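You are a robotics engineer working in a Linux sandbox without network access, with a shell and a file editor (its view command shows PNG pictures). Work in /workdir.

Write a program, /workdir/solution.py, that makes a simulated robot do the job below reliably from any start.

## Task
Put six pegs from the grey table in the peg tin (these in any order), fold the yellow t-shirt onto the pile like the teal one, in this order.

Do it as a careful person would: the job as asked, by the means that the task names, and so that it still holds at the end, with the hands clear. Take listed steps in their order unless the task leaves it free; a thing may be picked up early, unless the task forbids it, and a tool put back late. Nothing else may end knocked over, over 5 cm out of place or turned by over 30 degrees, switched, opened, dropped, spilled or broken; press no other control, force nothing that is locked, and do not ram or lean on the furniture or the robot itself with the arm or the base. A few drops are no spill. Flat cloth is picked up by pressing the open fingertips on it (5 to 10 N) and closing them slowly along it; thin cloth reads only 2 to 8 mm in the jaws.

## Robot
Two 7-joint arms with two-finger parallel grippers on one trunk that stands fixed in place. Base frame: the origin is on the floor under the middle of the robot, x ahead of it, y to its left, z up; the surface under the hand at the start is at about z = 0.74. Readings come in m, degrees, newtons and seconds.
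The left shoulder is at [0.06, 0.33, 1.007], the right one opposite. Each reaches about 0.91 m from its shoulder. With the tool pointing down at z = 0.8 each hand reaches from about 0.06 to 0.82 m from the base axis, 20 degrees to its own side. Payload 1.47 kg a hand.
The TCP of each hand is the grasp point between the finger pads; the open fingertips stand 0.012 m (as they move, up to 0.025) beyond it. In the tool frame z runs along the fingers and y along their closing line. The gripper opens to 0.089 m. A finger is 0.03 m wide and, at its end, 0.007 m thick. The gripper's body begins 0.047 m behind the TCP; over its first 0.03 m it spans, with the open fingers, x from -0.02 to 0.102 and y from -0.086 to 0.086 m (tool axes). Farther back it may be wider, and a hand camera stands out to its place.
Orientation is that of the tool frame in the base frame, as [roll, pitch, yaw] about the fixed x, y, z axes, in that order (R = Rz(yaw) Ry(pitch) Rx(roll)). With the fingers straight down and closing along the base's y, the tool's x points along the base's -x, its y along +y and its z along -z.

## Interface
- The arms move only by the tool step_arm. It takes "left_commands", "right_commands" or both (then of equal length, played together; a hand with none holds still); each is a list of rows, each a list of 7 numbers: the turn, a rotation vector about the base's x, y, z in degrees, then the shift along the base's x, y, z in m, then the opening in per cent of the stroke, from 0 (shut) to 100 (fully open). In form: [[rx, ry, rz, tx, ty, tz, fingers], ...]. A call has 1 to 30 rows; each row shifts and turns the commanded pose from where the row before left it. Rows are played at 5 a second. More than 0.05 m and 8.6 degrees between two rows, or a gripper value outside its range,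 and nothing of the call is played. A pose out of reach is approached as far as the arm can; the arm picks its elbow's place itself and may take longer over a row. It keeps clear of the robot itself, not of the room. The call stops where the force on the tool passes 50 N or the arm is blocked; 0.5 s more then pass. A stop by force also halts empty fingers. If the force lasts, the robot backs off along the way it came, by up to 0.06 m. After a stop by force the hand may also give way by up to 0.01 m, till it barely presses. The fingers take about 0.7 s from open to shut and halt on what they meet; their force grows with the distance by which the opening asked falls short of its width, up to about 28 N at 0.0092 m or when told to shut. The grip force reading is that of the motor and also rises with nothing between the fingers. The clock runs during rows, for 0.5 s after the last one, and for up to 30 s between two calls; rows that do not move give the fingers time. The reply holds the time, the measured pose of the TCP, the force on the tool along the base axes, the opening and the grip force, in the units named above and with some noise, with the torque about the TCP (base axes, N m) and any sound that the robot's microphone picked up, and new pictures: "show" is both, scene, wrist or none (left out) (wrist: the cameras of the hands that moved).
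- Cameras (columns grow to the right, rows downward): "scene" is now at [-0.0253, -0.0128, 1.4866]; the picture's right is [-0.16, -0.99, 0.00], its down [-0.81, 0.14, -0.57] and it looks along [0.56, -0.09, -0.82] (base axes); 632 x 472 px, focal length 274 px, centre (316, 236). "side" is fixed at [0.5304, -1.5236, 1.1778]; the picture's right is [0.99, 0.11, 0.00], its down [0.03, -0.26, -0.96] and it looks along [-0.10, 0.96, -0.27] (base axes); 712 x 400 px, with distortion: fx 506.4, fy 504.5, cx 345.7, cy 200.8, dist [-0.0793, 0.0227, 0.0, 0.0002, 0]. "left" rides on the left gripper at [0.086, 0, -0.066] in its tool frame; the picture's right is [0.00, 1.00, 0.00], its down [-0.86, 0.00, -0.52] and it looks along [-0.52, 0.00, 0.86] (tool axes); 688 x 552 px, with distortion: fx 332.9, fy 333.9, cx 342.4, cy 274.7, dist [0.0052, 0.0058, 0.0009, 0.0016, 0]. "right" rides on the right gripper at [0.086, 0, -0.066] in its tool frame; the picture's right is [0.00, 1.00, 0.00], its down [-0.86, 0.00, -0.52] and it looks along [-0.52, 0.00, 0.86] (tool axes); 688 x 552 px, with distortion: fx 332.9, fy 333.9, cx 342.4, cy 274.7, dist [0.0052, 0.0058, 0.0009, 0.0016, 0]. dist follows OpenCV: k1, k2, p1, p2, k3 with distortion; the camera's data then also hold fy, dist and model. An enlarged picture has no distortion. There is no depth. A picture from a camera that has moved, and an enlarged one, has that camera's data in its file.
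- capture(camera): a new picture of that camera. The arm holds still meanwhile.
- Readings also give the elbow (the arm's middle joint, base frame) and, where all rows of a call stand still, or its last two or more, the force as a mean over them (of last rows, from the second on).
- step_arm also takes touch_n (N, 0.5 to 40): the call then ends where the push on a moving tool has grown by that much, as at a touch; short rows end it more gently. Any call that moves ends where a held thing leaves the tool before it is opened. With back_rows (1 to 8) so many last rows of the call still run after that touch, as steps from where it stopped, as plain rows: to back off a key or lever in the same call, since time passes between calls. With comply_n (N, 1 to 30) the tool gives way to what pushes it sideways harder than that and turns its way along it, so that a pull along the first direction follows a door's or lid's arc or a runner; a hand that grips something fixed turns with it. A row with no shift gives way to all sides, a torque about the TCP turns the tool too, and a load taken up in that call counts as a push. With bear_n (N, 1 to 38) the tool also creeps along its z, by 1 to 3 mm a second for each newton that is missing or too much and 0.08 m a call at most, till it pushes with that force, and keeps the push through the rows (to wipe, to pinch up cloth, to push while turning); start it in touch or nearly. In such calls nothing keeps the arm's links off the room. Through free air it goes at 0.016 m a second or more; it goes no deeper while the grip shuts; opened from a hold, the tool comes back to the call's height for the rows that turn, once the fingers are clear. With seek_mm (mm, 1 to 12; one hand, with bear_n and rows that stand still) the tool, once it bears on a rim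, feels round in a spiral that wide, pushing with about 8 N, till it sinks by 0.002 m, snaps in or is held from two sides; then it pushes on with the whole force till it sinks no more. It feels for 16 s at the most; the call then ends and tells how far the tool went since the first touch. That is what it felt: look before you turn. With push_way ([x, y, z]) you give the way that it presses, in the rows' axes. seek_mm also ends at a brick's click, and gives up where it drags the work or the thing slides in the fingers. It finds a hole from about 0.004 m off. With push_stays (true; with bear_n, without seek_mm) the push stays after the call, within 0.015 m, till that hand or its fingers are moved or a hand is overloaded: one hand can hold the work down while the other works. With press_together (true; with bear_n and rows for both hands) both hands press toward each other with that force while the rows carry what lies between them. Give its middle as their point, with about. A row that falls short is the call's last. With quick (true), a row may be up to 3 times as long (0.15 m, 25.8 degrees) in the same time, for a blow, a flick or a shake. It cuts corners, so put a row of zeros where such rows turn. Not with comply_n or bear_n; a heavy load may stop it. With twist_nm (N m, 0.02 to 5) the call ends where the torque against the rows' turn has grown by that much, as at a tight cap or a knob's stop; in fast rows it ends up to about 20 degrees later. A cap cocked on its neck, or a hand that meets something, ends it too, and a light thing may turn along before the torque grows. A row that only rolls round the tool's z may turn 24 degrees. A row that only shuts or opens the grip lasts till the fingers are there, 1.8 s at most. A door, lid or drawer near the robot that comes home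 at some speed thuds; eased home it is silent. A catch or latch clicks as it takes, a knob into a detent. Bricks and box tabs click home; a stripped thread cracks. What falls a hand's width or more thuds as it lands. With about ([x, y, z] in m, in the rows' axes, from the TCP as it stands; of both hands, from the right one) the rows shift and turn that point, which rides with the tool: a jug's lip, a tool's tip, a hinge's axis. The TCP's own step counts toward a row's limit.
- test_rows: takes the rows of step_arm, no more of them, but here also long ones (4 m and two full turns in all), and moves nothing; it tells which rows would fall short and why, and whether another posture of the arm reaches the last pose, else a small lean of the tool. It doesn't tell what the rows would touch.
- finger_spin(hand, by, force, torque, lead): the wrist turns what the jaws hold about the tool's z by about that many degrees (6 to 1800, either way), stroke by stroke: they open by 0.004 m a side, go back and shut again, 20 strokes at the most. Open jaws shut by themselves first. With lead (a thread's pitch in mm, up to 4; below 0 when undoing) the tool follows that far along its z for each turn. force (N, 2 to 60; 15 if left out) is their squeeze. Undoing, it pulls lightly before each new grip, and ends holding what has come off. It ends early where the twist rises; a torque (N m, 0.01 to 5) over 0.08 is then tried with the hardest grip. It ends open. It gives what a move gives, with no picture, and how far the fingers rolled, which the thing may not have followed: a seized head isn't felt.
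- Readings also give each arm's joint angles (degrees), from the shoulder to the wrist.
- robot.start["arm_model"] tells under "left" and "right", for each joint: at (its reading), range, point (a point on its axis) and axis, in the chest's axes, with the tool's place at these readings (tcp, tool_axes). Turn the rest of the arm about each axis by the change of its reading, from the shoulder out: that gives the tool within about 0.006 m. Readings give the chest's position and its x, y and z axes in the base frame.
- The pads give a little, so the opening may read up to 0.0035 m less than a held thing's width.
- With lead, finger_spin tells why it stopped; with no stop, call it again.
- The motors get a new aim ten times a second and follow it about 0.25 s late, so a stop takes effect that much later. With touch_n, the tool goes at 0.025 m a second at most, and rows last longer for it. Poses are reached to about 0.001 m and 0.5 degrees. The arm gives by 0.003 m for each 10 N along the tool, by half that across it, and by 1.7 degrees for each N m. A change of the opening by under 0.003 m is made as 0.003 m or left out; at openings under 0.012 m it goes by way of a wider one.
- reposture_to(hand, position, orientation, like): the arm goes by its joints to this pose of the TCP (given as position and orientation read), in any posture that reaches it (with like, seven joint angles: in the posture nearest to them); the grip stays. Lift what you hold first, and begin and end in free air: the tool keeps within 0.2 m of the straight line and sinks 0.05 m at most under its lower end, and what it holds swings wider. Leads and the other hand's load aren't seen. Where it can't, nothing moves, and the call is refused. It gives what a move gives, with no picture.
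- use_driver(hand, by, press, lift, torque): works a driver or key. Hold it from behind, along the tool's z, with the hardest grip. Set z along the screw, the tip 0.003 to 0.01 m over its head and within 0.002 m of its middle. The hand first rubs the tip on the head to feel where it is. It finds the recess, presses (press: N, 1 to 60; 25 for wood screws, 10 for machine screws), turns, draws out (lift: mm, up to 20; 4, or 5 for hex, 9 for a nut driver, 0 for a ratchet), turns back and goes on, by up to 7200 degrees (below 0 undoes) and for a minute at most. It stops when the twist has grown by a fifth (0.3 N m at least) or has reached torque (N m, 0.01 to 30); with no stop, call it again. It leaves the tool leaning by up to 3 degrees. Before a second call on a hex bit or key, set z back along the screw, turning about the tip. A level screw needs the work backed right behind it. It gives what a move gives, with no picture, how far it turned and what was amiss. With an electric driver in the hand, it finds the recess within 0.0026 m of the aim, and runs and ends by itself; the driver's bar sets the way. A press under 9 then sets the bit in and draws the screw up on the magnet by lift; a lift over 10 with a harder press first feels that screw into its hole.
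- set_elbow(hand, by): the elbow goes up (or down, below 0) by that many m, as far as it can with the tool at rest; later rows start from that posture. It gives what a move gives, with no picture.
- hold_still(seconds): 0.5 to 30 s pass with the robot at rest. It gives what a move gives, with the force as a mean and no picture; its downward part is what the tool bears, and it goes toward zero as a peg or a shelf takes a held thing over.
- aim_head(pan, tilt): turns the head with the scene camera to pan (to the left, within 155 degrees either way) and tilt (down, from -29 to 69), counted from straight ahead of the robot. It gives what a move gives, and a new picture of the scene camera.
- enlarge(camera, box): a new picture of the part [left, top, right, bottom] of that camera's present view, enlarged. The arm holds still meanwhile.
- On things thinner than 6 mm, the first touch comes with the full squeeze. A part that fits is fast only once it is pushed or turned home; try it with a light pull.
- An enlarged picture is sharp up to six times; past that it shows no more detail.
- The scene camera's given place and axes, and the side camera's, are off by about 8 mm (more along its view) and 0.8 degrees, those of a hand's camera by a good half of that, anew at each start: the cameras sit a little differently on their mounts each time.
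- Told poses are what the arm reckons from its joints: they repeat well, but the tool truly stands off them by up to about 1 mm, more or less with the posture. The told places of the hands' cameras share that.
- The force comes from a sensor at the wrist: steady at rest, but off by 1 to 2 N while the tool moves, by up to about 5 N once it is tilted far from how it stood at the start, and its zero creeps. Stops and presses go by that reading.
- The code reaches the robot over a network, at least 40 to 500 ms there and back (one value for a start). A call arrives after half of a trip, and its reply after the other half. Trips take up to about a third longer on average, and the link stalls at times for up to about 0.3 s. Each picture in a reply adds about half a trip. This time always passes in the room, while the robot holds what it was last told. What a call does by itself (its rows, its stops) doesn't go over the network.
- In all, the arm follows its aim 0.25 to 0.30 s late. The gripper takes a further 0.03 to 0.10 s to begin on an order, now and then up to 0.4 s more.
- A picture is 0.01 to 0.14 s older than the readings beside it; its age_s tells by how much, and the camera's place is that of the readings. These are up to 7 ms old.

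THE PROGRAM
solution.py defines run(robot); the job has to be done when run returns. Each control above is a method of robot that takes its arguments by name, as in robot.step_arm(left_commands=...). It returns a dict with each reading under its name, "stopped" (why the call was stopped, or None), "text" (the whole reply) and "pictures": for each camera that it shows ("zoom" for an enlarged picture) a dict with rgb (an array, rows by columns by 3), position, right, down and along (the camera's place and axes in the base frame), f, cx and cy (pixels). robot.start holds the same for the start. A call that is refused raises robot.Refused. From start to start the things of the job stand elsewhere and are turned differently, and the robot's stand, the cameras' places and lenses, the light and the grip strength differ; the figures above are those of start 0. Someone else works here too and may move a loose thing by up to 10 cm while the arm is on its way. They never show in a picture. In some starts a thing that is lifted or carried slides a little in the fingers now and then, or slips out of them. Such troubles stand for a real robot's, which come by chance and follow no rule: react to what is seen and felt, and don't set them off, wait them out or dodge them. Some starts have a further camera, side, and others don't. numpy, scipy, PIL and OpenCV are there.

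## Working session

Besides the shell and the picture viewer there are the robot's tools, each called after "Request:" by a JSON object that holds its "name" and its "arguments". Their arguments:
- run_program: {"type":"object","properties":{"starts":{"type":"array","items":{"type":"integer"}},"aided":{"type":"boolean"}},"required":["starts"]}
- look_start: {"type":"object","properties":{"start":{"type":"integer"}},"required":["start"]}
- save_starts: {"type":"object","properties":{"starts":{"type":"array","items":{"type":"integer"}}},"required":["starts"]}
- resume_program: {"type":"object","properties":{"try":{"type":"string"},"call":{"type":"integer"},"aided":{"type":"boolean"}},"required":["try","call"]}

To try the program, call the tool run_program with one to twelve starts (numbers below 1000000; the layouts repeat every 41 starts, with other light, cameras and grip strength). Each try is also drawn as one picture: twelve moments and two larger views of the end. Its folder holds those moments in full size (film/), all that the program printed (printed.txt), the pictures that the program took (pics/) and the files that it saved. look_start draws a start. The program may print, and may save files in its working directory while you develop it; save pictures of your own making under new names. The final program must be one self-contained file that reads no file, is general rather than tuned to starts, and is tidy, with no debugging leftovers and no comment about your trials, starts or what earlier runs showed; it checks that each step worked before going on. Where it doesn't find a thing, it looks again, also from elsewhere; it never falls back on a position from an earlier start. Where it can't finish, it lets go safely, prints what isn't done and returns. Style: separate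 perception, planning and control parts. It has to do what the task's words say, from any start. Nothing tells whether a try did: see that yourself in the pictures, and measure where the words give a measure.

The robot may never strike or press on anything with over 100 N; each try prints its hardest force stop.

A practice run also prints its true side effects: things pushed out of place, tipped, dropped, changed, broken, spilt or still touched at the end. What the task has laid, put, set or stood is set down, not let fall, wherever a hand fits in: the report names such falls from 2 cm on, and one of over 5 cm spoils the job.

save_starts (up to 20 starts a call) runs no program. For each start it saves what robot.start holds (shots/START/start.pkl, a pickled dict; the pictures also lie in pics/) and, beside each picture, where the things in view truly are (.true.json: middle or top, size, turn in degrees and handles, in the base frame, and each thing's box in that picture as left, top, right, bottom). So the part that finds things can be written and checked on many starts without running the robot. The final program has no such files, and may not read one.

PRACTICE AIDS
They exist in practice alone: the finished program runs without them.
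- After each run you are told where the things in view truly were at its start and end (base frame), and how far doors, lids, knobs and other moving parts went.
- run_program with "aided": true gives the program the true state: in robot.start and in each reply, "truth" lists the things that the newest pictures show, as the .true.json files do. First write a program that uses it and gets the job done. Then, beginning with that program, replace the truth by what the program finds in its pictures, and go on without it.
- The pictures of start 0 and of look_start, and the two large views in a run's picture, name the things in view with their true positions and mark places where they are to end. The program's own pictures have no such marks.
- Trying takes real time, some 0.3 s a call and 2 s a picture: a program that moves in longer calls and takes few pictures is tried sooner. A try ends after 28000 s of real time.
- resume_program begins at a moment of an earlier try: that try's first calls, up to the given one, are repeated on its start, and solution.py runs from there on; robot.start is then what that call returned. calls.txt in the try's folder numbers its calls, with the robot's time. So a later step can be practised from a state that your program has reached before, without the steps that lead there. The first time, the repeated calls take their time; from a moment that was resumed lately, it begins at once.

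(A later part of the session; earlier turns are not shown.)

```bash
cd /workdir; cat dev/parts/0_head.py dev/parts/2_plan.py
```

```text
"""Put six pegs in the peg tin, then fold the yellow t-shirt onto the pile.

Lengths are in metres and angles in degrees, in the base frame unless a Frame is named.
"""
from dataclasses import dataclass, replace
from itertools import cycle, product

import cv2
import numpy as np
from scipy.optimize import least_squares
from scipy.sparse.csgraph import dijkstra
from scipy.spatial.transform import Rotation

HANDS = ("left", "right")
OTHER = {"left": "right", "right": "left"}
SIDE = {"left": 1.0, "right": -1.0}
SHOULDER = {hand: np.array([0.06, 0.33 * SIDE[hand], 1.007]) for hand in HANDS}
STROKE = 0.0888
TIP = 0.0245  # how far nearly shut fingertips stand beyond the TCP

TABLE = 0.74
PEG_COUNT = 6
PEG_LENGTH, PEG_WIDTH = 0.098, 0.015
TIN_HEIGHT = 0.05
SHIRT_LENGTH, SHIRT_WIDTH, FOLDED_WIDTH = 0.445, 0.333, 0.182
PILE_HEIGHT = 0.042
PILE_SIZE = (0.229, 0.189)
BODY = (0.05, 0.5)  # the share of the shirt's length, from the hem, where its sides are straight


class Trouble(Exception):
    """A step did not work."""


def require(condition, complaint):
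    if not condition:
        raise Trouble(complaint)


# ------------------------------------------------------------------ geometry

def wrap(angle, period=360.0):
    return (angle + period / 2) % period - period / 2


def unit(angle):
    return np.array([np.cos(np.radians(angle)), np.sin(np.radians(angle))])


def heading(vector):
    return float(np.degrees(np.arctan2(vector[1], vector[0])))


def norm(vector):
    return float(np.linalg.norm(vector))


@dataclass(frozen=True)
class Frame:
    """A place on the table with a direction: u runs ahead, v to the left."""
    origin: np.ndarray
    angle: float = 0.0

    @property
    def ahead(self):
        return unit(self.angle)

    @property
    def left(self):
        return unit(self.angle + 90)

    def at(self, u, v=0.0):
        return self.origin + np.multiply.outer(u, self.ahead) + np.multiply.outer(v, self.left)

    def local(self, xy):
        return (np.asarray(xy) - self.origin) @ np.array([self.ahead, self.left]).T

    def moved(self, u=0.0, v=0.0, turn=0.0):
        return replace(self, origin=self.at(u, v), angle=self.angle + turn)


@dataclass(frozen=True)
class Box(Frame):
    """A rectangle about the origin of a frame."""
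    length: float = 0.0
    width: float = 0.0

    @property
    def size(self):
        return np.array([self.length, self.width])

    @property
    def corners(self):
        return self.at(np.array([1, 1, -1, -1]) * self.length / 2, np.array([1, -1, -1, 1]) * self.width / 2)

    def distance(self, xy):
        """Distance of points from the rectangle, below zero inside it."""
        beyond = np.abs(self.local(xy)) - self.size / 2
        return np.linalg.norm(np.maximum(beyond, 0), axis=-1) + np.minimum(beyond.max(axis=-1), 0)



# ------------------------------------------------------------------ planning

UP = np.array([0.0, 0.0, 1.0])
DOWN = Rotation.from_euler("x", 180, degrees=True)
MOST_STRETCH, EASY_STRETCH, LEAST_STRETCH = 0.645, 0.63, 0.15
MOST_TWIST = 150.0  # of the hand against the way from its shoulder
HALF_FINGER = 0.0135
RELEASE_OPENING = 0.022
TRAVEL_HEIGHT, CARRY_HEIGHT = 0.16, 0.075


def tilt(lean):
    return Rotation.from_rotvec([lean[1], -lean[0], 0.0], degrees=True)


@dataclass(frozen=True)
class Pose:
    """Where the fingertips are.

    z counts from the table, yaw is the way to the hand's camera, and lean is the way and the angle by which
    the tips lead the wrist. With no opening the fingers stay as they are.
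    """
    xy: np.ndarray
    z: float
    yaw: float
    lean: tuple = (0.0, 0.0)
    opening: float = None

    @classmethod
    def of(cls, tips, rotation, near_yaw):
        along = rotation.apply(UP)
        lean = unit(heading(along)) * np.degrees(np.arctan2(norm(along[:2]), -along[2]))
        yaw = heading((tilt(lean).inv() * rotation).apply([1, 0, 0]))
        return cls(tips[:2], tips[2] - TABLE, near_yaw + wrap(yaw - near_yaw), lean)

    @property
    def rotation(self):
        return tilt(self.lean) * Rotation.from_euler("z", self.yaw, degrees=True) * DOWN

    @property
    def along(self):
        return tilt(self.lean).apply(-UP)

    @property
    def tips(self):
        return np.array([*self.xy, TABLE + self.z])

    @property
    def turns(self):
        return np.array([self.yaw, *self.lean])

    def raised(self, by):
        return replace(self, z=self.z + by)

    def drawn_back(self, by):
        return replace(self, xy=self.xy - by * self.along[:2], z=self.z - by * self.along[2])

    def opened(self, opening):
        return replace(self, opening=opening)

    def toward(self, goal, share):
        yaw, *lean = self.turns + share * (goal.turns - self.turns)
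        return Pose(self.xy + share * (goal.xy - self.xy), self.z + share * (goal.z - self.z), yaw, lean, goal.opening)


def bearing(hand, xy):
    return heading(xy - SHOULDER[hand][:2])


def nearest_yaw(hand, xy, yaw):
    return bearing(hand, xy) + wrap(yaw - bearing(hand, xy))


def stretch(hand, tips, along):
    """The distance from shoulder to wrist; the wrist stands 0.076 beside the tool's axis, toward the shoulder."""
    flange = tips - 0.2715 * along - SHOULDER[hand]
    lengthwise = np.sum(flange * along, axis=-1)
    return np.hypot(lengthwise, np.sqrt(np.maximum(np.sum(flange ** 2, axis=-1) - lengthwise ** 2, 0)) - 0.076)


def reaches(hand, pose, most=MOST_STRETCH):
    return LEAST_STRETCH < stretch(hand, pose.tips, pose.along) < most


def within_reach(hand, pose):
    """The pose, leant away from the shoulder as far as it takes to reach it with ease."""
    way = unit(bearing(hand, pose.xy))
    poses = [replace(pose, lean=pose.lean + way * angle) for angle in range(0, 60, 2)]
    return min(poses, key=lambda pose: max(stretch(hand, pose.tips, pose.along), EASY_STRETCH))


def above(hand, pose, height):
    return pose if pose.z >= height else within_reach(hand, replace(pose, z=height))


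def corner_drop(lean):
    """How much lower than its middle the corner of a leaning fingertip is."""
    return HALF_FINGER * abs(np.sin(np.radians(lean)))


def rest_pose(hand):
    """Beside the work, out of the head camera's way."""
    return Pose(np.array([0.3, 0.55 * SIDE[hand]]), 0.28, -60 * SIDE[hand])


def view_pose(hand, xy, distance, twist=0.0, least_lean=0):
    """A pose from which the hand's camera has a place in view, clear of the fingers."""
    way = bearing(hand, xy)
    for angle in range(least_lean, 60, 2):
        aim = Pose(xy, 0.0, way + twist, unit(way) * angle)
        pose = Pose.of(aim.tips + aim.rotation.apply([0.4 * distance - 0.05, 0, -distance]), aim.rotation, aim.yaw)
        if reaches(hand, pose, EASY_STRETCH - 0.01):
            break
    return pose


def clearance(pose, obstacles):
    """The room between the hand's lower part and some (box, height) obstacles."""
    back = np.arange(0, 0.09, 0.006)
    half_width = pose.opening / 2 + np.interp(back, (0, 0.03, 0.04, 0.05, 0.07), (0.007, 0.012, 0.018, 0.028, 0.05))
    half_depth = np.where(back < 0.07, HALF_FINGER, 0.02)
    points = pose.tips + pose.rotation.apply(np.vstack([np.column_stack([x * half_depth, y * half_width, -back])
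                                                        for x, y in product((-1, 0, 1), (-1, 1))]))
    return min((np.maximum(box.distance(points[:, :2]), points[:, 2] - TABLE - height).min()
                for box, height in obstacles), default=1.0)


def peg_pose(hand, peg, slope, obstacles=(), floor=0.0, shifts=(0.0,), openings=(0.036, 0.026), skew=0):
    """The best way to have a peg between the fingers, leaning along it by about slope; (cost, pose) or None.

    Fingers that come down askew turn the peg as they shut.
    """
    options = []
    for end, angle, shift, opening in product((0, 180), range(-15, 46, 5), shifts, openings):
        yaw = peg.angle + end + skew
        xy = peg.origin + unit(yaw - skew) * shift + unit(yaw) * 0.008 * np.sin(np.radians(2 * angle))
        pose = Pose(xy, floor + 0.0025 + corner_drop(angle), nearest_yaw(hand, xy, yaw), unit(yaw) * angle, opening)
        twist = abs(pose.yaw - bearing(hand, xy))
        if twist < MOST_TWIST and reaches(hand, pose):
            cost = (abs(angle - slope) / 15) ** 2 + twist / 200 + 30 * abs(shift) + 0.7 * (opening != openings[0])
            cost += 400 * max(0.008 - clearance(pose, obstacles), 0) + 0.5 * (not reaches(hand, pose, EASY_STRETCH))
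            options.append((cost, pose))
    return min(options, key=lambda option: option[0], default=None)


def grasp_pose(hand, peg, slope, obstacles, floor=0.0):
    """The best grasp of a peg, askew if no square one is within reach and clear; (cost, pose) or None."""
    shifts = (0.0, 0.01, -0.01, 0.02, -0.02)
    options = [peg_pose(hand, peg, slope, obstacles, floor, shifts)]
    if not options[0] or options[0][0] > 5:
        askew = [peg_pose(hand, peg, slope, obstacles, floor, shifts, (0.04 + abs(skew) / 2000,), skew)
                 for skew in (25, -25, 45, -45)]
        options += [(cost + 3, pose) for cost, pose in filter(None, askew)]
    return min(filter(None, options), key=lambda option: option[0], default=None)


def slope_of(pose):
    return float(np.dot(pose.lean, unit(pose.yaw)))


def tin_pose(tin, number, slope):
    """The pose that lays the n-th peg in the tin, near its middle, since the fingers' links need room at the rim."""
    radial = bearing("left", tin.origin)
    inside = replace(tin, length=tin.length - 0.008, width=tin.width - 0.008)
    walls = [(inside.moved(*(way * inside.size)), TIN_HEIGHT) for way in np.array([(1, 0), (-1, 0), (0, 1), (0, -1)])]
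    lane = (0.024, -0.024, 0.0, 0.012, -0.012, 0.0)[number % PEG_COUNT]
    options = []
    for angle, nearer, share in product((radial + wrap(tin.angle - radial, 90), radial), (0.0, 0.01, 0.018), (1.0, 0.5, 0.0)):
        peg = Box(Frame(tin.origin, angle).at(-nearer, share * lane), angle, PEG_LENGTH, PEG_WIDTH)
        option = peg_pose("left", peg, slope, walls, 0.004, openings=(RELEASE_OPENING,))
        if option and inside.distance(peg.corners).max() < -0.003:
            options.append((option[0] + 40 * nearer + 1 - share, option[1]))
    require(options, "the tin is out of reach")
    return min(options, key=lambda option: option[0])[1]


def place_between_hands(shirt, slopes, obstacles):
    """A free place beside the shirt where the right hand can leave a peg for the left one."""
    options = []
    for u, v, side in product((0.07, 0.12, 0.17), (0.235, 0.28, 0.33), (1, -1)):
        xy = shirt.at(u, side * v)
        for angle in (bearing("left", xy), bearing("right", xy), shirt.angle):
            peg = Box(xy, angle, PEG_LENGTH, PEG_WIDTH)
            room = min(box.distance(peg.at(np.linspace(-0.05, 0.05, 5))).min() for box, _ in obstacles)
            ways = [peg_pose(hand, peg, slopes[hand]) for hand in HANDS]
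            if room > 0.04 and all(ways):
                options.append((sum(cost + stretch(hand, pose.tips, pose.along) for hand, (cost, pose) in zip(HANDS, ways)), peg))
    require(options, "there is no free place that both hands reach")
    return min(options, key=lambda option: option[0])[1]


HEM_PINCH, WAIST_PINCH, SHOULDER_PINCH = 0.035, 0.205, 0.39  # from the hem
TAPER = 1.1  # of each side fold toward the shoulders, which spread again while the shirt hangs
PINCH_SPAN = 0.12  # between the hands at the waist

# Paths of the pinched line in a side fold, as (outward shift, height). The shirt is peeled up inward till
# its side hangs free; as the line sinks and goes back out, the side is drawn in under the shirt.
PEEL_PATHS = {
    "hem": ((-0.025, 0.035), (-0.1, 0.1), (-0.105, 0.105), (-0.105, 0.105), (-0.082, 0.08)),
    "shoulder": ((-0.025, 0.035), (-0.1, 0.1), (-0.159, 0.165), (-0.123, 0.125), (-0.082, 0.08)),
}
SIDE_FOLD_SPEEDS = (0.22, 0.22, 0.22, 0.15, 0.15, 0.125, 0.125, 0.1)

# The path on which the doubled shirt is laid, as (distance from the pile's near edge, height over the pile).
LAY_PATH = ((0.255, 0.26), (0.25, 0.215), (0.17, 0.14), (0.08, 0.06), (0.04, 0.022), (0.023, 0.014))
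LAY_SPEEDS = (0.15, 0.18, 0.18, 0.125, 0.1)
LAY_REACH = 0.845  # of the left hand, from its shoulder


def side_fold_route(line, side, drag, end, way, lean):
    """The poses of the hand at one end of a side fold's line, from the pinch on."""
    path = ((0.0, 0.003), *PEEL_PATHS[end], (0.3 * drag - 0.045, 0.042), (0.7 * drag - 0.022, 0.019), (drag - 0.01, 0.009))
    pinch = line.moved(HEM_PINCH if end == "hem" else SHOULDER_PINCH)
    offset = unit(way) * 0.006 * np.sin(np.radians(2 * lean))
    return [Pose(pinch.at(0, side * shift) + offset, z + corner_drop(lean), way, unit(way) * lean) for shift, z in path]


def side_folds(line, side, drag):
    """Ways of folding one side under along a line, as routes for both hands, the most upright first.

    The hand at the shoulder leans for reach, the one at the hem to make room for the other arm.
    """
    options = []
    for far, near in (HANDS, HANDS[::-1]):
        ways = {far: bearing(far, line.at(SHOULDER_PINCH)), near: np.clip(bearing(near, line.at(HEM_PINCH)), -55, 55)}
        choices = {}
        for hand, end in ((far, "shoulder"), (near, "hem")):
            choices[hand] = []
            for lean, share in product(range(0, 46, 5), (0.0, 0.5, 1.0)):
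                way = line.angle + share * (ways[hand] - line.angle)
                route = side_fold_route(line, side, drag, end, way, lean)
                if all(reaches(hand, pose, MOST_STRETCH - 0.004) for pose in route) and (end == "shoulder" or share == (lean > 0)):
                    choices[hand].append((lean + abs(way - line.angle) / 3, route))
        for cost, route in choices[near][::2] if choices[far] else ():
            far_cost, far_route = min(choices[far], key=lambda choice: choice[0])
            options.append((cost + 2 * far_cost, {near: route, far: far_route}))
    return [routes for _, routes in sorted(options, key=lambda option: option[0])]


def lay_points(pile, u):
    """Where the hands are when the doubled shirt hangs at a distance from the pile's near edge."""
    return {hand: pile.at(u - PILE_SIZE[0] / 2, SIDE[hand] * PINCH_SPAN / 2) for hand in HANDS}


def half_fold(strip, pile, spread):
    """Routes that pinch the strip's waist, lift it double and lay it on the pile; the wrists lean apart by spread."""
    routes = {}
    for hand in HANDS:
        last = lay_points(pile, LAY_PATH[-1][0])[hand]
        excess = max(SIDE[hand] * (pile.angle - bearing(hand, last)) + 90 - MOST_TWIST, 0)
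        yaw = strip.angle + SIDE[hand] * (90 - excess / 2)
        pinch = Pose(strip.at(WAIST_PINCH, SIDE[hand] * PINCH_SPAN / 2), 0.005, yaw, -unit(yaw) * spread)
        route = [pinch, pinch.raised(0.04), replace(pinch, xy=pinch.xy + 0.1 * strip.ahead, z=0.26)]
        route.append(replace(route[-1], z=PILE_HEIGHT + LAY_PATH[0][1]))
        for u, z in LAY_PATH:
            route.append(Pose(lay_points(pile, u)[hand], PILE_HEIGHT + 0.002 + z, pile.angle + SIDE[hand] * (90 - excess),
                              -SIDE[hand] * pile.left * spread))
        routes[hand] = [pinch] + [within_reach(hand, pose) for pose in route[1:]]
    return routes


def lay_reach(pile, places):
    """How far the left hand has to reach to lay the shirt on the pile, were the pile at these places."""
    return np.linalg.norm(places + lay_points(pile, LAY_PATH[0][0])["left"] - pile.origin - SHOULDER["left"][:2], axis=-1)


PUSH_DEPTHS = {0: 0.108, 90: 0.089, 180: 0.118, -90: 0.089}  # from the pile's middle to the face behind each way
PUSH_RUN_UP = 0.028
LADEN_LEAN = 13


def pusher_tilt(facing, ahead, aside):
    return tilt(unit(facing + 90) * aside) * tilt(unit(facing) * ahead)


@dataclass(frozen=True)
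class Push:
    """A straight push on a face of the pile with the edges of both fingers, leaning toward the face and along it."""
    hand: str
    contact: np.ndarray
    shift: np.ndarray
    facing: float
    ahead: float
    aside: float
    opening: float

    def pose(self, share, gap=0.0):
        """The pose after a share of the push; the hand's camera trails where the wrist can turn that far."""
        ahead, aside = np.radians([self.ahead, self.aside])
        back = HALF_FINGER + gap + 0.018 * max(-np.tan(ahead), 0)
        xy = Frame(self.contact + share * self.shift, self.facing).at(-back, 0.012 * np.tan(aside))
        z = 0.0015 + corner_drop(self.ahead) + (self.opening / 2 + 0.007) * abs(np.sin(aside))
        z -= 0.011 * np.cos(ahead) * (self.opening / STROKE) ** 3  # wide open fingers are shorter
        trails = abs(wrap(self.facing - bearing(self.hand, self.contact))) > 50
        yaw = nearest_yaw(self.hand, self.contact, self.facing + 180 * trails)
        rotation = pusher_tilt(self.facing, self.ahead, self.aside) * Rotation.from_euler("z", yaw, degrees=True) * DOWN
        return Pose.of(np.array([*xy, TABLE + z]), rotation, yaw).opened(self.opening)


def push_costs(hand, starts, shifts, facing, depth, leans, keep_clear):
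    """The cost of each of some pushes on one face with each lean, and the reach or room that it leaves to spare."""
    slants = np.arctan2(*Frame(np.zeros(2), facing).local(shifts).T[::-1])
    tips = starts + Frame(np.zeros(2), facing).at(np.full_like(slants, -depth - HALF_FINGER), -depth * np.tan(slants))
    alongs = np.array([pusher_tilt(facing, *lean).apply(-UP) for lean in leans])
    spare = np.inf
    for xy in (tips - PUSH_RUN_UP * unit(facing), tips + shifts):
        distance = stretch(hand, np.insert(xy, 2, TABLE + 0.01, axis=1)[:, None], alongs)
        spare = np.minimum(spare, np.minimum(distance - 0.2, MOST_STRETCH - 0.008 * (leans[:, 0] < 0) - distance))
        if keep_clear:
            spare = np.minimum(spare, keep_clear.distance(xy)[:, None] - 0.045)
    effort = 1 + np.abs(leans[:, 0] - 10) / 40 + np.abs(leans[:, 1]) / 12 + 4 * slants[:, None] ** 2
    return 0.12 + 0.04 * (hand == "left") + np.linalg.norm(shifts, axis=1)[:, None] * effort, spare


def plan_push(pile, places, penalties, angle, laden, keep_clear=None):
    """The first push on the cheapest way that takes the pile by some of the places to one with a low penalty.

    The fingers are turned a little toward the angle that the pile is to keep. With a shirt on the pile they lean
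    forward, so that only their tips touch, but not so far that these ride up on the lowest shirt.
    """
    places = np.vstack([pile.origin, places])
    shifts = places - places[:, None]
    lengths = np.linalg.norm(shifts, axis=-1)
    ways = np.degrees(np.arctan2(shifts[..., 1], shifts[..., 0]))
    leans = np.array(list(product((LADEN_LEAN,) if laden else (-20, -10, 0, 10), (0, 5, -5, 10, -10, 20, -20, 30, -30, 40, -40))))
    costs, firsts = np.full_like(lengths, np.inf), {}
    for hand, (face, depth) in product(HANDS, PUSH_DEPTHS.items()):
        slants = wrap(ways - pile.angle - face)
        rows, columns = np.nonzero((np.abs(slants) < (33 if face % 180 else 22)) & (lengths > 0.004))
        cost, spare = push_costs(hand, places[rows], shifts[rows, columns], pile.angle + face, depth, leans, keep_clear)
        cost += 0.4 * ((spare < 0.02) & (rows[:, None] > 0))  # later pushes start only about where they are planned to
        cost[spare < 0.006] = np.inf
        better = cost.min(axis=1) < costs[rows, columns]
        costs[rows[better], columns[better]] = cost.min(axis=1)[better]
        firsts.update({columns[i]: (hand, face, *leans[cost[i].argmin()]) for i in np.flatnonzero(better & (rows == 0))})
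    totals, previous = dijkstra(np.where(np.isfinite(costs), costs, 0), indices=0, return_predecessors=True)
    step = 1 + np.argmin(totals[1:] + penalties)
    if not np.isfinite(totals[step] + penalties[step - 1]):
        return None
    while previous[step]:
        step = previous[step]
    hand, face, ahead, aside = firsts[step]
    facing, depth = pile.angle + face, PUSH_DEPTHS[face]
    offset = -depth * np.tan(np.radians(ways[0, step] - facing))
    room = PILE_SIZE[int(face % 180 == 0)] - 2 * abs(offset) - 0.036
    level = (0.004 if laden else 0.01) / max(abs(np.sin(np.radians(aside))), 0.01) - 0.007
    opening = np.clip(min(level, room), 0.013, 0.078 if laden else STROKE)
    longest = 0.07 if opening < 0.04 else 0.15 if abs(offset) > 0.025 else 0.25
    return Push(hand, Frame(pile.origin, facing).at(-depth, offset), shifts[0, step] * min(1, longest / lengths[0, step]),
                facing + np.clip(wrap(angle - pile.angle), -5, 5), ahead, aside, opening)


def pile_places(pile, home, strip):
    """Places for the pile's middle on the bare table between the strip and the pile's own place."""
    corners = strip.local(pile.corners) - strip.local(pile.origin)
    nearest, leftmost = -0.015 - corners[:, 0].min(), -FOLDED_WIDTH / 2 - 0.025 - corners[:, 1].max()
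    u, v = strip.local(home.origin)
    grid = np.meshgrid(np.arange(nearest, u + 0.04, 0.02), np.arange(leftmost, v - 0.07, -0.02))
    return strip.at(*grid).reshape(-1, 2)


def fetching_push(pile, home, strip):
    """The next push that brings the pile toward a place that both hands reach and that it can be pushed back from."""
    places = pile_places(pile, home, strip)
    reach = lay_reach(pile, places)
    enough = max(reach.min() + 0.005, LAY_REACH)
    if lay_reach(pile, pile.origin) < enough + 0.02:
        return None
    away = np.tile(0.02 * pile.ahead, (len(places), 1))
    spare = np.maximum(*(push_costs(hand, places, away, pile.angle, PUSH_DEPTHS[0], np.array([(LADEN_LEAN, 0)]), None)[1][:, 0]
                         for hand in HANDS))
    stranded = (spare < 0.02) & (home.local(places)[:, 0] < -0.04)
    cloth = Box(strip.at(SHIRT_LENGTH / 2), strip.angle, SHIRT_LENGTH, FOLDED_WIDTH)
    return plan_push(pile, places, np.where(reach < enough, 0.4 * stranded, np.inf), home.angle, False, cloth)


def returning_push(pile, home, strip, laden):
    """The next push that takes the pile toward its own place."""
    miss = norm(pile.origin - home.origin)
    if miss < 0.012:
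        return None
    near_home = home.at(*np.meshgrid(*[(0, -0.008, 0.008, -0.016, 0.016)] * 2)).reshape(-1, 2)
    places = np.vstack([near_home, pile_places(pile, home, strip)])
    misses = np.linalg.norm(places - home.origin, axis=1)
    return plan_push(pile, places, np.where(misses < miss - 0.006, 12 * misses, np.inf), home.angle, laden)
```

```bash
cd /workdir; cat dev/parts/3_ctrl.py dev/parts/4_job.py
```

```text
# ------------------------------------------------------------------- control

class Arms:
    """Moves the hands through poses and keeps the robot's last reply."""

    def __init__(self, robot):
        self.robot, self.state = robot, robot.start
        self.asked = {hand: self.opening(hand) for hand in HANDS}

    def opening(self, hand):
        return self.state[f"{hand}_opening"]

    def pose(self, hand):
        rotation = Rotation.from_euler("xyz", self.state[f"{hand}_orientation"], degrees=True)
        tips = self.state[f"{hand}_position"] + rotation.apply(TIP * UP)
        twist = SIDE[hand] * self.state[f"{hand}_joint angles"][6]
        return Pose.of(tips, rotation, bearing(hand, tips[:2]) + twist)

    def rows(self, routes, speed, turn=8):
        """The rows that take each hand through its poses; the hands pass their n-th poses together."""
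        last = {hand: self.pose(hand) for hand in routes}
        asked, rows = dict(self.asked), {hand: [] for hand in routes}
        for goals, step in zip(zip(*routes.values()), cycle(np.atleast_1d(speed) / 5)):
            legs = [(hand, last[hand], goal) for hand, goal in zip(routes, goals)]
            count = max(int(max(norm(goal.tips - start.tips) / step, norm(goal.turns - start.turns) / turn) + 0.999)
                        for _, start, goal in legs) or 1
            for (hand, start, goal), row in product(legs, range(1, count + 1)):
                before, after = last[hand], start.toward(goal, row / count)
                asked[hand] = asked[hand] if goal.opening is None else goal.opening
                rows[hand].append([*(after.rotation * before.rotation.inv()).as_rotvec(degrees=True),
                                   *(after.drawn_back(TIP).tips - before.drawn_back(TIP).tips), asked[hand]])
                last[hand] = after
        return rows

    @staticmethod
    def commands(rows):
        """Rows whose last number is an opening in metres, as the robot takes them."""
        return {f"{hand}_commands": [[*map(float, row[:6]), float(np.clip(100 * row[6] / STROKE, 0, 100))] for row in own]
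                for hand, own in rows.items()}

    def play(self, rows, **guards):
        """Play rows and tell whether they ran to their end."""
        for first in range(0, len(next(iter(rows.values()))), 30):
            part = {hand: own[first:first + 30] for hand, own in rows.items()}
            self.asked.update({hand: own[-1][6] for hand, own in part.items()})
            self.state = self.robot.step_arm(**self.commands(part), **guards)
            if self.state["stopped"]:
                return False
        return True

    def move(self, routes, speed=0.22):
        """Go through poses at a speed, or at one speed for each of them."""
        require(self.play(self.rows(routes, speed)), f"the arm was stopped ({self.state['stopped']})")

    def feel(self, routes, force):
        """Go slowly through poses, but stop at a touch."""
        self.play(self.rows(routes, 0.025), touch_n=force)

    def glide(self, hand, goal, height):
        """Go up, straight across and down to a pose."""
        ends = [above(hand, pose, height) for pose in (self.pose(hand), goal)]
        self.move({hand: [*ends, goal]})

    def travel(self, hand, goal, elbow_out=0):
        """Go to a pose by the joints, high over the table, to arrive with every joint far from its ends."""
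        start, end = (above(hand, pose, TRAVEL_HEIGHT) for pose in (self.pose(hand), goal))
        if not self.is_at(hand, start):
            self.move({hand: [start]})
        way = bearing(hand, end.xy)
        joints = [-SIDE[hand] * way - elbow_out, 20, elbow_out, 100, 0, 60, SIDE[hand] * wrap(end.yaw - way)]
        try:
            self.state = self.robot.reposture_to(
                hand=hand, position=end.drawn_back(TIP).tips.tolist(),
                orientation=end.rotation.as_euler("xyz", degrees=True).tolist(), like=list(map(float, joints)))
        except self.robot.Refused:
            self.move({hand: [end]})
        require(not self.state["stopped"], f"the arm was stopped ({self.state['stopped']})")
        if not self.is_at(hand, goal) or goal.opening not in (None, self.asked[hand]):
            self.move({hand: [goal]})

    def is_at(self, hand, goal):
        here = self.pose(hand)
        return norm(here.tips - goal.tips) < 0.008 and (here.rotation * goal.rotation.inv()).magnitude() < 0.07

    def can_follow(self, routes):
        return "fall short" not in self.robot.test_rows(**self.commands(self.rows(routes, 0.5, 30)))["text"]

    def rest(self, hands=HANDS):
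        """Take hands out of the way, the one that is farther out first."""
        for hand in sorted(hands, key=lambda hand: -self.pose(hand).xy[0]):
            if not self.is_at(hand, rest_pose(hand)):
                self.travel(hand, rest_pose(hand))

    def fingers(self, hand, opening):
        self.play({hand: [[0.0] * 6 + [opening]] * 2})

    def picture(self, hand):
        self.state = self.robot.hold_still(seconds=0.5)
        return self.robot.capture(camera=hand)["pictures"][hand]

    def pinch(self, poses, opening):
        """Press the open fingertips on cloth and shut them slowly along it."""
        for force in (8, 10, 10):
            self.move({hand: [within_reach(hand, pose.raised(0.03)).opened(opening), pose.raised(0.009), pose]
                       for hand, pose in poses.items()}, (0.2, 0.1, 0.05))
            require(all(self.is_at(hand, pose) for hand, pose in poses.items()), "the hands did not get to the shirt")
            shares = (1, 1, 0.75, 0.5, 0.25, 0, 0, 0)
            rows = [[0, 0, 0, 0.0002 * (-1) ** row, 0, 0, share * opening] for row, share in enumerate(shares)]
            self.play(dict.fromkeys(poses, rows), bear_n=force)
            poses = {hand: pose for hand, pose in poses.items() if not self.holds_cloth(hand)}
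            if not poses:
                return
        raise Trouble("the shirt could not be pinched")

    def holds_cloth(self, hand):
        return self.asked[hand] == 0 and self.opening(hand) > 0.0015

    def release_cloth(self, poses, away):
        """Open the fingers a little and draw them off the cloth."""
        self.move({hand: [pose.raised(0.001).opened(0.027), pose.raised(0.002), pose.raised(0.003),
                          within_reach(hand, replace(pose, xy=pose.xy + away, z=pose.z + 0.04))]
                   for hand, pose in poses.items()})

    def let_go(self):
        """Set down whatever is held and take the hands out of the way."""
        holding = {hand: self.pose(hand) for hand in HANDS if self.asked[hand] == 0}
        if holding:
            self.feel({hand: [replace(pose, z=0.012 + corner_drop(norm(pose.lean)))] for hand, pose in holding.items()}, 4)
            self.release_cloth({hand: self.pose(hand) for hand in holding}, 0)
        self.rest()


# ------------------------------------------------------------------- the job

ROOM = Box(np.array([0.65, 0.0]), 0.0, 1.0, 1.8)  # all that the hands can get at
MOST_PUSHES = 10


def around(xy, size, angle=0.0):
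    return Box(xy, angle, size, size)


class Eyes:
    """Takes pictures with the head and with the hands."""

    def __init__(self, robot, arms):
        self.robot, self.arms = robot, arms
        self.mounts = {hand: np.zeros(6) for hand in HANDS}

    def hand_view(self, hand):
        return View(self.arms.picture(hand), self.mounts[hand])

    def head_view(self, pan=0, tilt=48):
        return View(self.robot.aim_head(pan=pan, tilt=tilt)["pictures"]["scene"])

    def enlarged(self, view, window):
        """A sharper picture of a window in the head's view."""
        height, width = view.picture["rgb"].shape[:2]
        columns, rows = view.pixels(window.corners, 0.0)
        box = np.clip([columns.min(), rows.min() - 10, columns.max(), rows.max()], 0, [width, height] * 2)
        return View(self.robot.enlarge(camera="scene", box=[int(edge) for edge in box])["pictures"]["zoom"])

    def find(self, hand, finder, near, size, distance, name, square=False):
        """Look with a hand at a thing near a frame's origin, from further places if need be."""
        for u, v, higher, twist in ((0, 0, 0, 0), (0, 0, 0.08, 20), (0, 0.1, 0.1, -30), (0, -0.1, 0.1, 30), (0.1, 0, 0.1, 0),
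                                    (-0.1, 0, 0.1, 0)):
            xy = near.at(u, v)
            twist += square * (near.angle - bearing(hand, xy))
            pose = view_pose(hand, xy, distance + higher, twist, 10)
            self.arms.travel(hand, pose.opened(STROKE) if self.arms.asked[hand] else pose)
            found = finder(self.hand_view(hand), around(near.origin, size, near.angle))
            if found is not None:
                return found
        raise Trouble(f"the {name} is not to be found")

    def calibrate(self, hand, shirt):
        """Learn how a hand's camera sits from three views of the shirt's print and weave."""
        middle = shirt.at(0.22)
        across = unit(bearing(hand, middle) + 90 * SIDE[hand])
        for _ in range(2):
            pictures = []
            for way, distance, lean in ((-1, 0.25, 0), (0, 0.17, 28), (1, 0.25, 0)):
                self.arms.travel(hand, view_pose(hand, middle + 0.08 * way * across, distance, 90 * way * SIDE[hand], lean))
                pictures.append(self.arms.picture(hand))
            mount = calibrate(pictures, around(middle, 0.6))
            if mount is not None:
                self.mounts[hand] = mount
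                return
            middle = shirt.at(0.17)


@dataclass
class Things:
    """Where the things of the job were last seen; the shirt's frame is at the middle of its hem."""
    shirt: Frame
    tin: Box
    pile: Box


def survey(arms, eyes):
    """Find the shirt, the tin and the pile with the head, then measure them with the hands."""
    arms.rest()
    found = {}
    finders = {"shirt": find_shirt, "tin": find_tin, "pile": find_pile}
    for pan, tilt in ((0, 48), (25, 40), (-25, 40), (0, 32), (0, 60)):
        view = eyes.head_view(pan, tilt)
        for v in (0.0, 0.4, -0.4):
            if len(found) < len(finders):
                window = replace(ROOM.moved(v=v), width=0.9)
                close = eyes.enlarged(view, window)
                seen = {name: finder(close, window) for name, finder in finders.items() if name not in found}
                found.update({name: thing for name, thing in seen.items() if thing is not None})
        if len(found) == len(finders):
            break
    missing = [name for name in finders if name not in found]
    require(not missing, f"the {' and the '.join(missing)} cannot be seen")
    things = Things(**found)
    eyes.calibrate("right", things.shirt)
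    things.pile = eyes.find("right", find_pile, things.pile, 0.55, 0.27, "pile")
    arms.rest()
    eyes.calibrate("left", things.shirt)
    things.tin = eyes.find("left", find_tin, things.tin, 0.5, 0.25, "tin")
    return things


class PegJob:
    """Puts the pegs in the tin; the right hand leaves its pegs where the left one reaches them."""

    def __init__(self, arms, eyes, things):
        self.arms, self.eyes, self.things = arms, eyes, things
        self.pegs, self.lookalikes, self.count = [], [], 0

    def run(self):
        for _ in range(6):
            self.pegs = self.loose_pegs()
            if not self.pegs and self.count < PEG_COUNT:
                self.pegs = self.search()
            if not self.pegs:
                break
            while self.pegs:
                self.pegs.sort(key=lambda peg: abs(peg.origin[1] - self.things.tin.origin[1]))
                self.put_away(self.pegs.pop(0))
        require(self.count >= PEG_COUNT, f"only {self.count} of the pegs were put in the tin")

    def on_table(self, pegs):
        return [peg for peg in pegs
                if self.things.tin.distance(peg.origin) > 0 and self.things.shirt.local(peg.origin)[0] > -0.04]

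    def loose_pegs(self):
        self.arms.rest()
        view, pegs = self.eyes.head_view(), []
        for v in (0.42, -0.02, -0.52):
            window = Box(self.things.shirt.at(0.27, v), self.things.shirt.angle, 0.8, 0.66)
            pegs += [peg for peg in find_pegs(self.eyes.enlarged(view, window), window)
                     if all(other.distance(peg.origin) > 0.003 for other in pegs + self.lookalikes)]
        return self.on_table(pegs)

    def search(self):
        """Go over the table with the hands' cameras till a peg shows."""
        for hand, u, v in product(HANDS, (0.1, 0.4), (0.15, 0.5)):
            xy = self.things.shirt.at(u, v * SIDE[hand])
            self.arms.rest([OTHER[hand]])
            self.arms.travel(hand, view_pose(hand, xy, 0.3))
            pegs = self.on_table(find_pegs(self.eyes.hand_view(hand), around(xy, 0.7)))
            if pegs:
                return pegs
        return []

    def obstacles(self):
        return [(self.things.tin, TIN_HEIGHT), (self.things.pile, PILE_HEIGHT)] + [(peg, PEG_WIDTH) for peg in self.pegs]

    def put_away(self, peg):
        slopes = {"left": slope_of(tin_pose(self.things.tin, self.count, 0)), "right": 0}
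        hand, grasp = self.pick_up(peg, slopes)
        if hand == "right":
            peg = place_between_hands(self.things.shirt, {**slopes, hand: slope_of(grasp)}, self.obstacles())
            pose = peg_pose(hand, peg, slope_of(grasp))[1]
            if self.carry(hand, pose.raised(0.05)) and self.set_down(hand, pose, 0.015):
                hand, grasp = self.pick_up(peg, {"left": slopes["left"]})
        if hand == "left" and self.lay_in_tin(slope_of(grasp)):
            self.count += 1

    def holds(self, hand):
        return 0.007 < self.arms.opening(hand) < 0.022 and self.arms.asked[hand] == 0

    def pick_up(self, peg, slopes):
        """Look at a peg from just above it and take it; gives the hand and the pose of the grasp, or None for both."""
        for _ in range(4):
            ways = {hand: grasp_pose(hand, peg, slope, self.obstacles()) for hand, slope in slopes.items()}
            costs = {hand: way[0] + 2 * (hand == "right") for hand, way in ways.items() if way}
            if not costs:
                break
            hand = min(costs, key=costs.get)
            self.arms.rest([OTHER[hand]])
            self.arms.travel(hand, within_reach(hand, ways[hand][1].drawn_back(0.11)))
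            view = self.eyes.hand_view(hand)
            seen = self.on_table(find_pegs(view, around(peg.origin, 0.4)))
            seen.sort(key=lambda other: norm(other.origin - peg.origin))
            if not seen or norm(seen[0].origin - peg.origin) > 0.13:
                self.lookalikes.append(peg)
                break
            moved, peg = norm(seen[0].origin - peg.origin), seen[0]
            obstacles = self.obstacles()[:2] + [(other, PEG_WIDTH) for other in seen[1:]]
            way = grasp_pose(hand, peg, slopes[hand], obstacles, 0.003 * lies_by_cloth(view, peg))
            if moved < 0.035 and way and self.grasp(hand, way[1]):
                return hand, way[1]
        return None, None

    def grasp(self, hand, pose):
        arms = self.arms
        arms.move({hand: [within_reach(hand, pose.raised(0.06)), pose.raised(0.018)]})
        arms.feel({hand: [pose]}, 4)
        if arms.pose(hand).z < pose.z + 0.003:
            arms.fingers(hand, 0.0)
        if self.holds(hand):
            return True
        arms.fingers(hand, pose.opening)
        arms.move({hand: [within_reach(hand, pose.raised(0.06))]})
        return False

    def carry(self, hand, pose):
        """Take the held peg to a pose, low over the table; tell whether it is still held."""
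        try:
            self.arms.glide(hand, pose.opened(None), CARRY_HEIGHT + corner_drop(norm(pose.lean)))
            if not self.arms.is_at(hand, pose):
                self.arms.travel(hand, pose.opened(None))
        except Trouble:
            if self.holds(hand):
                raise
        return self.holds(hand)

    def lay_in_tin(self, slope):
        for _ in range(3):
            pose = tin_pose(self.things.tin, self.count, slope)
            if not self.carry("left", within_reach("left", pose.raised(CARRY_HEIGHT))):
                return False
            if tin_is_at(self.eyes.hand_view("left"), self.things.tin):
                return self.set_down("left", pose, 0.04)
            self.things.tin = self.eyes.find("left", find_tin, self.things.tin, 0.5, 0.22, "tin")
        raise Trouble("the tin does not stay in its place")

    def set_down(self, hand, pose, margin):
        """Lower the peg till it lies, feeling for the last stretch; tell whether it was held to the end."""
        arms = self.arms
        if arms.play(arms.rows({hand: [pose.opened(None).raised(margin)]}, 0.15)):
            arms.feel({hand: [pose.opened(None)]}, 2.5)
        held, here = self.holds(hand), arms.pose(hand)
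        require(not held or here.z < pose.z + margin + 0.003, "a peg could not be set down")
        arms.fingers(hand, RELEASE_OPENING)
        arms.move({hand: [here.raised(0.015), within_reach(hand, replace(here, z=0.1))]}, (0.08, 0.2))
        return held


class ShirtJob:
    """Folds both sides of the shirt under, doubles it and lays it on the pile.

    The last step takes both hands, so the pile is slid to where the left one reaches it and then slid back.
    """

    def __init__(self, arms, eyes, things):
        self.arms, self.eyes, self.things = arms, eyes, things

    def run(self):
        strip = self.fold_sides()
        self.arms.rest(["left"])
        home = self.look_at_pile(self.things.pile)
        pile = self.fetch_pile(home, strip)
        self.fold_onto(pile, strip)
        packet = self.look_at_packet(pile)
        self.return_pile(pile, packet, home, strip)

    def look(self, finder, shirt):
        """Look at the whole shirt with the nearer hand while the other one keeps out of the picture."""
        hand = "left" if shirt.origin[1] > 0 else "right"
        self.arms.rest([OTHER[hand]])
        return self.eyes.find(hand, finder, shirt.moved(0.22), 0.75, 0.4, "shirt", square=True)

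    def look_at_pile(self, near):
        return self.eyes.find("right", find_pile, near, 0.55, 0.27, "pile")

    def look_at_packet(self, near):
        return self.eyes.find("right", find_packet, near, 0.5, 0.3, "folded shirt", square=True)

    def fold_sides(self):
        """Make a strip of the shirt; gives the frame at the middle of its hem."""
        shirt = self.look(find_shirt, self.things.shirt)
        self.fold_side(shirt.moved(v=FOLDED_WIDTH / 2, turn=-TAPER), 1, 0.02)
        shirt = shirt_by_right_side(self.look(find_cloth, shirt), shirt)
        self.fold_side(shirt.moved(v=-FOLDED_WIDTH / 2, turn=TAPER), -1, 0.0)
        return strip_frame(self.look(find_cloth, shirt), shirt)

    def take_hold(self, options, opening):
        """Pinch the shirt for the first set of routes that the arms can follow."""
        self.arms.rest()
        for routes in options:
            ready = {hand: within_reach(hand, route[0].raised(0.05)).opened(opening) for hand, route in routes.items()}
            for hand, pose in ready.items():
                self.arms.travel(hand, pose, elbow_out=60)
            if all(self.arms.is_at(hand, pose) for hand, pose in ready.items()) and self.arms.can_follow(routes):
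                self.arms.pinch({hand: route[0] for hand, route in routes.items()}, opening)
                return routes
            self.arms.rest()
        raise Trouble("the arms cannot make the fold")

    def fold_side(self, line, side, drag):
        routes = self.take_hold(side_folds(line, side, drag), 0.036)
        self.arms.move({hand: route[1:] for hand, route in routes.items()}, SIDE_FOLD_SPEEDS)
        self.arms.release_cloth({hand: route[-1].raised(0.003) for hand, route in routes.items()}, 0.015 * side * line.left)
        self.arms.rest()

    def fold_onto(self, pile, strip):
        routes = self.take_hold([half_fold(strip, pile, spread) for spread in (8, 13, 18)], 0.048)
        self.arms.move({hand: route[1:5] for hand, route in routes.items()})
        self.arms.move({hand: route[5:] for hand, route in routes.items()}, LAY_SPEEDS)
        self.arms.release_cloth({hand: route[-1] for hand, route in routes.items()}, -0.02 * pile.ahead)
        self.arms.move({hand: [above(hand, self.arms.pose(hand), TRAVEL_HEIGHT)] for hand in HANDS})
        self.arms.rest(["left"])

    def push(self, push):
        hand, start = push.hand, push.pose(0, PUSH_RUN_UP)
        self.arms.rest([OTHER[hand]])
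        self.arms.travel(hand, within_reach(hand, start.drawn_back(0.11)))
        self.arms.move({hand: [within_reach(hand, start.drawn_back(0.02)), start]}, (0.2, 0.1))
        self.arms.feel({hand: [push.pose(0, 0.002), push.pose(1)]}, 10)
        here = self.arms.pose(hand)
        clear = replace(here, xy=here.xy - 0.015 * unit(push.facing), z=here.z + 0.008)
        self.arms.play(self.arms.rows({hand: [clear, within_reach(hand, clear.drawn_back(0.11))]}, (0.1, 0.2)))
        self.arms.rest(["left"])

    def fetch_pile(self, home, strip):
        """Slide the pile as near as it will come; gives where it is then."""
        pile = home
        for _ in range(MOST_PUSHES):
            push = fetching_push(pile, home, strip)
            if not push:
                break
            self.push(push)
            pile = self.look_at_pile(replace(pile, origin=pile.origin + push.shift))
        return pile

    def return_pile(self, pile, packet, home, strip):
        """Slide the pile home; it is hidden now, but the shirt rides on it and shows where it is."""
        offset, turn = packet.local(pile.origin), pile.angle - packet.angle
        for _ in range(MOST_PUSHES):
            push = returning_push(pile, home.moved(*offset), strip, True)
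            if not push:
                break
            self.push(push)
            packet = self.look_at_packet(replace(packet, origin=packet.origin + push.shift))
            pile = packet.moved(*offset, turn)
        require(norm(pile.origin - home.origin) < 0.04, "the pile is not back in its place")


def run(robot):
    arms = Arms(robot)
    eyes = Eyes(robot, arms)
    to_do = {"put the pegs in the tin": PegJob, "fold the shirt onto the pile": ShirtJob}
    try:
        things = survey(arms, eyes)
        for name, job in list(to_do.items()):
            job(arms, eyes, things).run()
            del to_do[name]
    except (Trouble, robot.Refused) as trouble:
        print(f"Not done: {', '.join(to_do)}; {trouble}.")
    try:
        arms.let_go()
    except (Trouble, robot.Refused) as trouble:
        print(f"The hands are not clear: {trouble}.")
```

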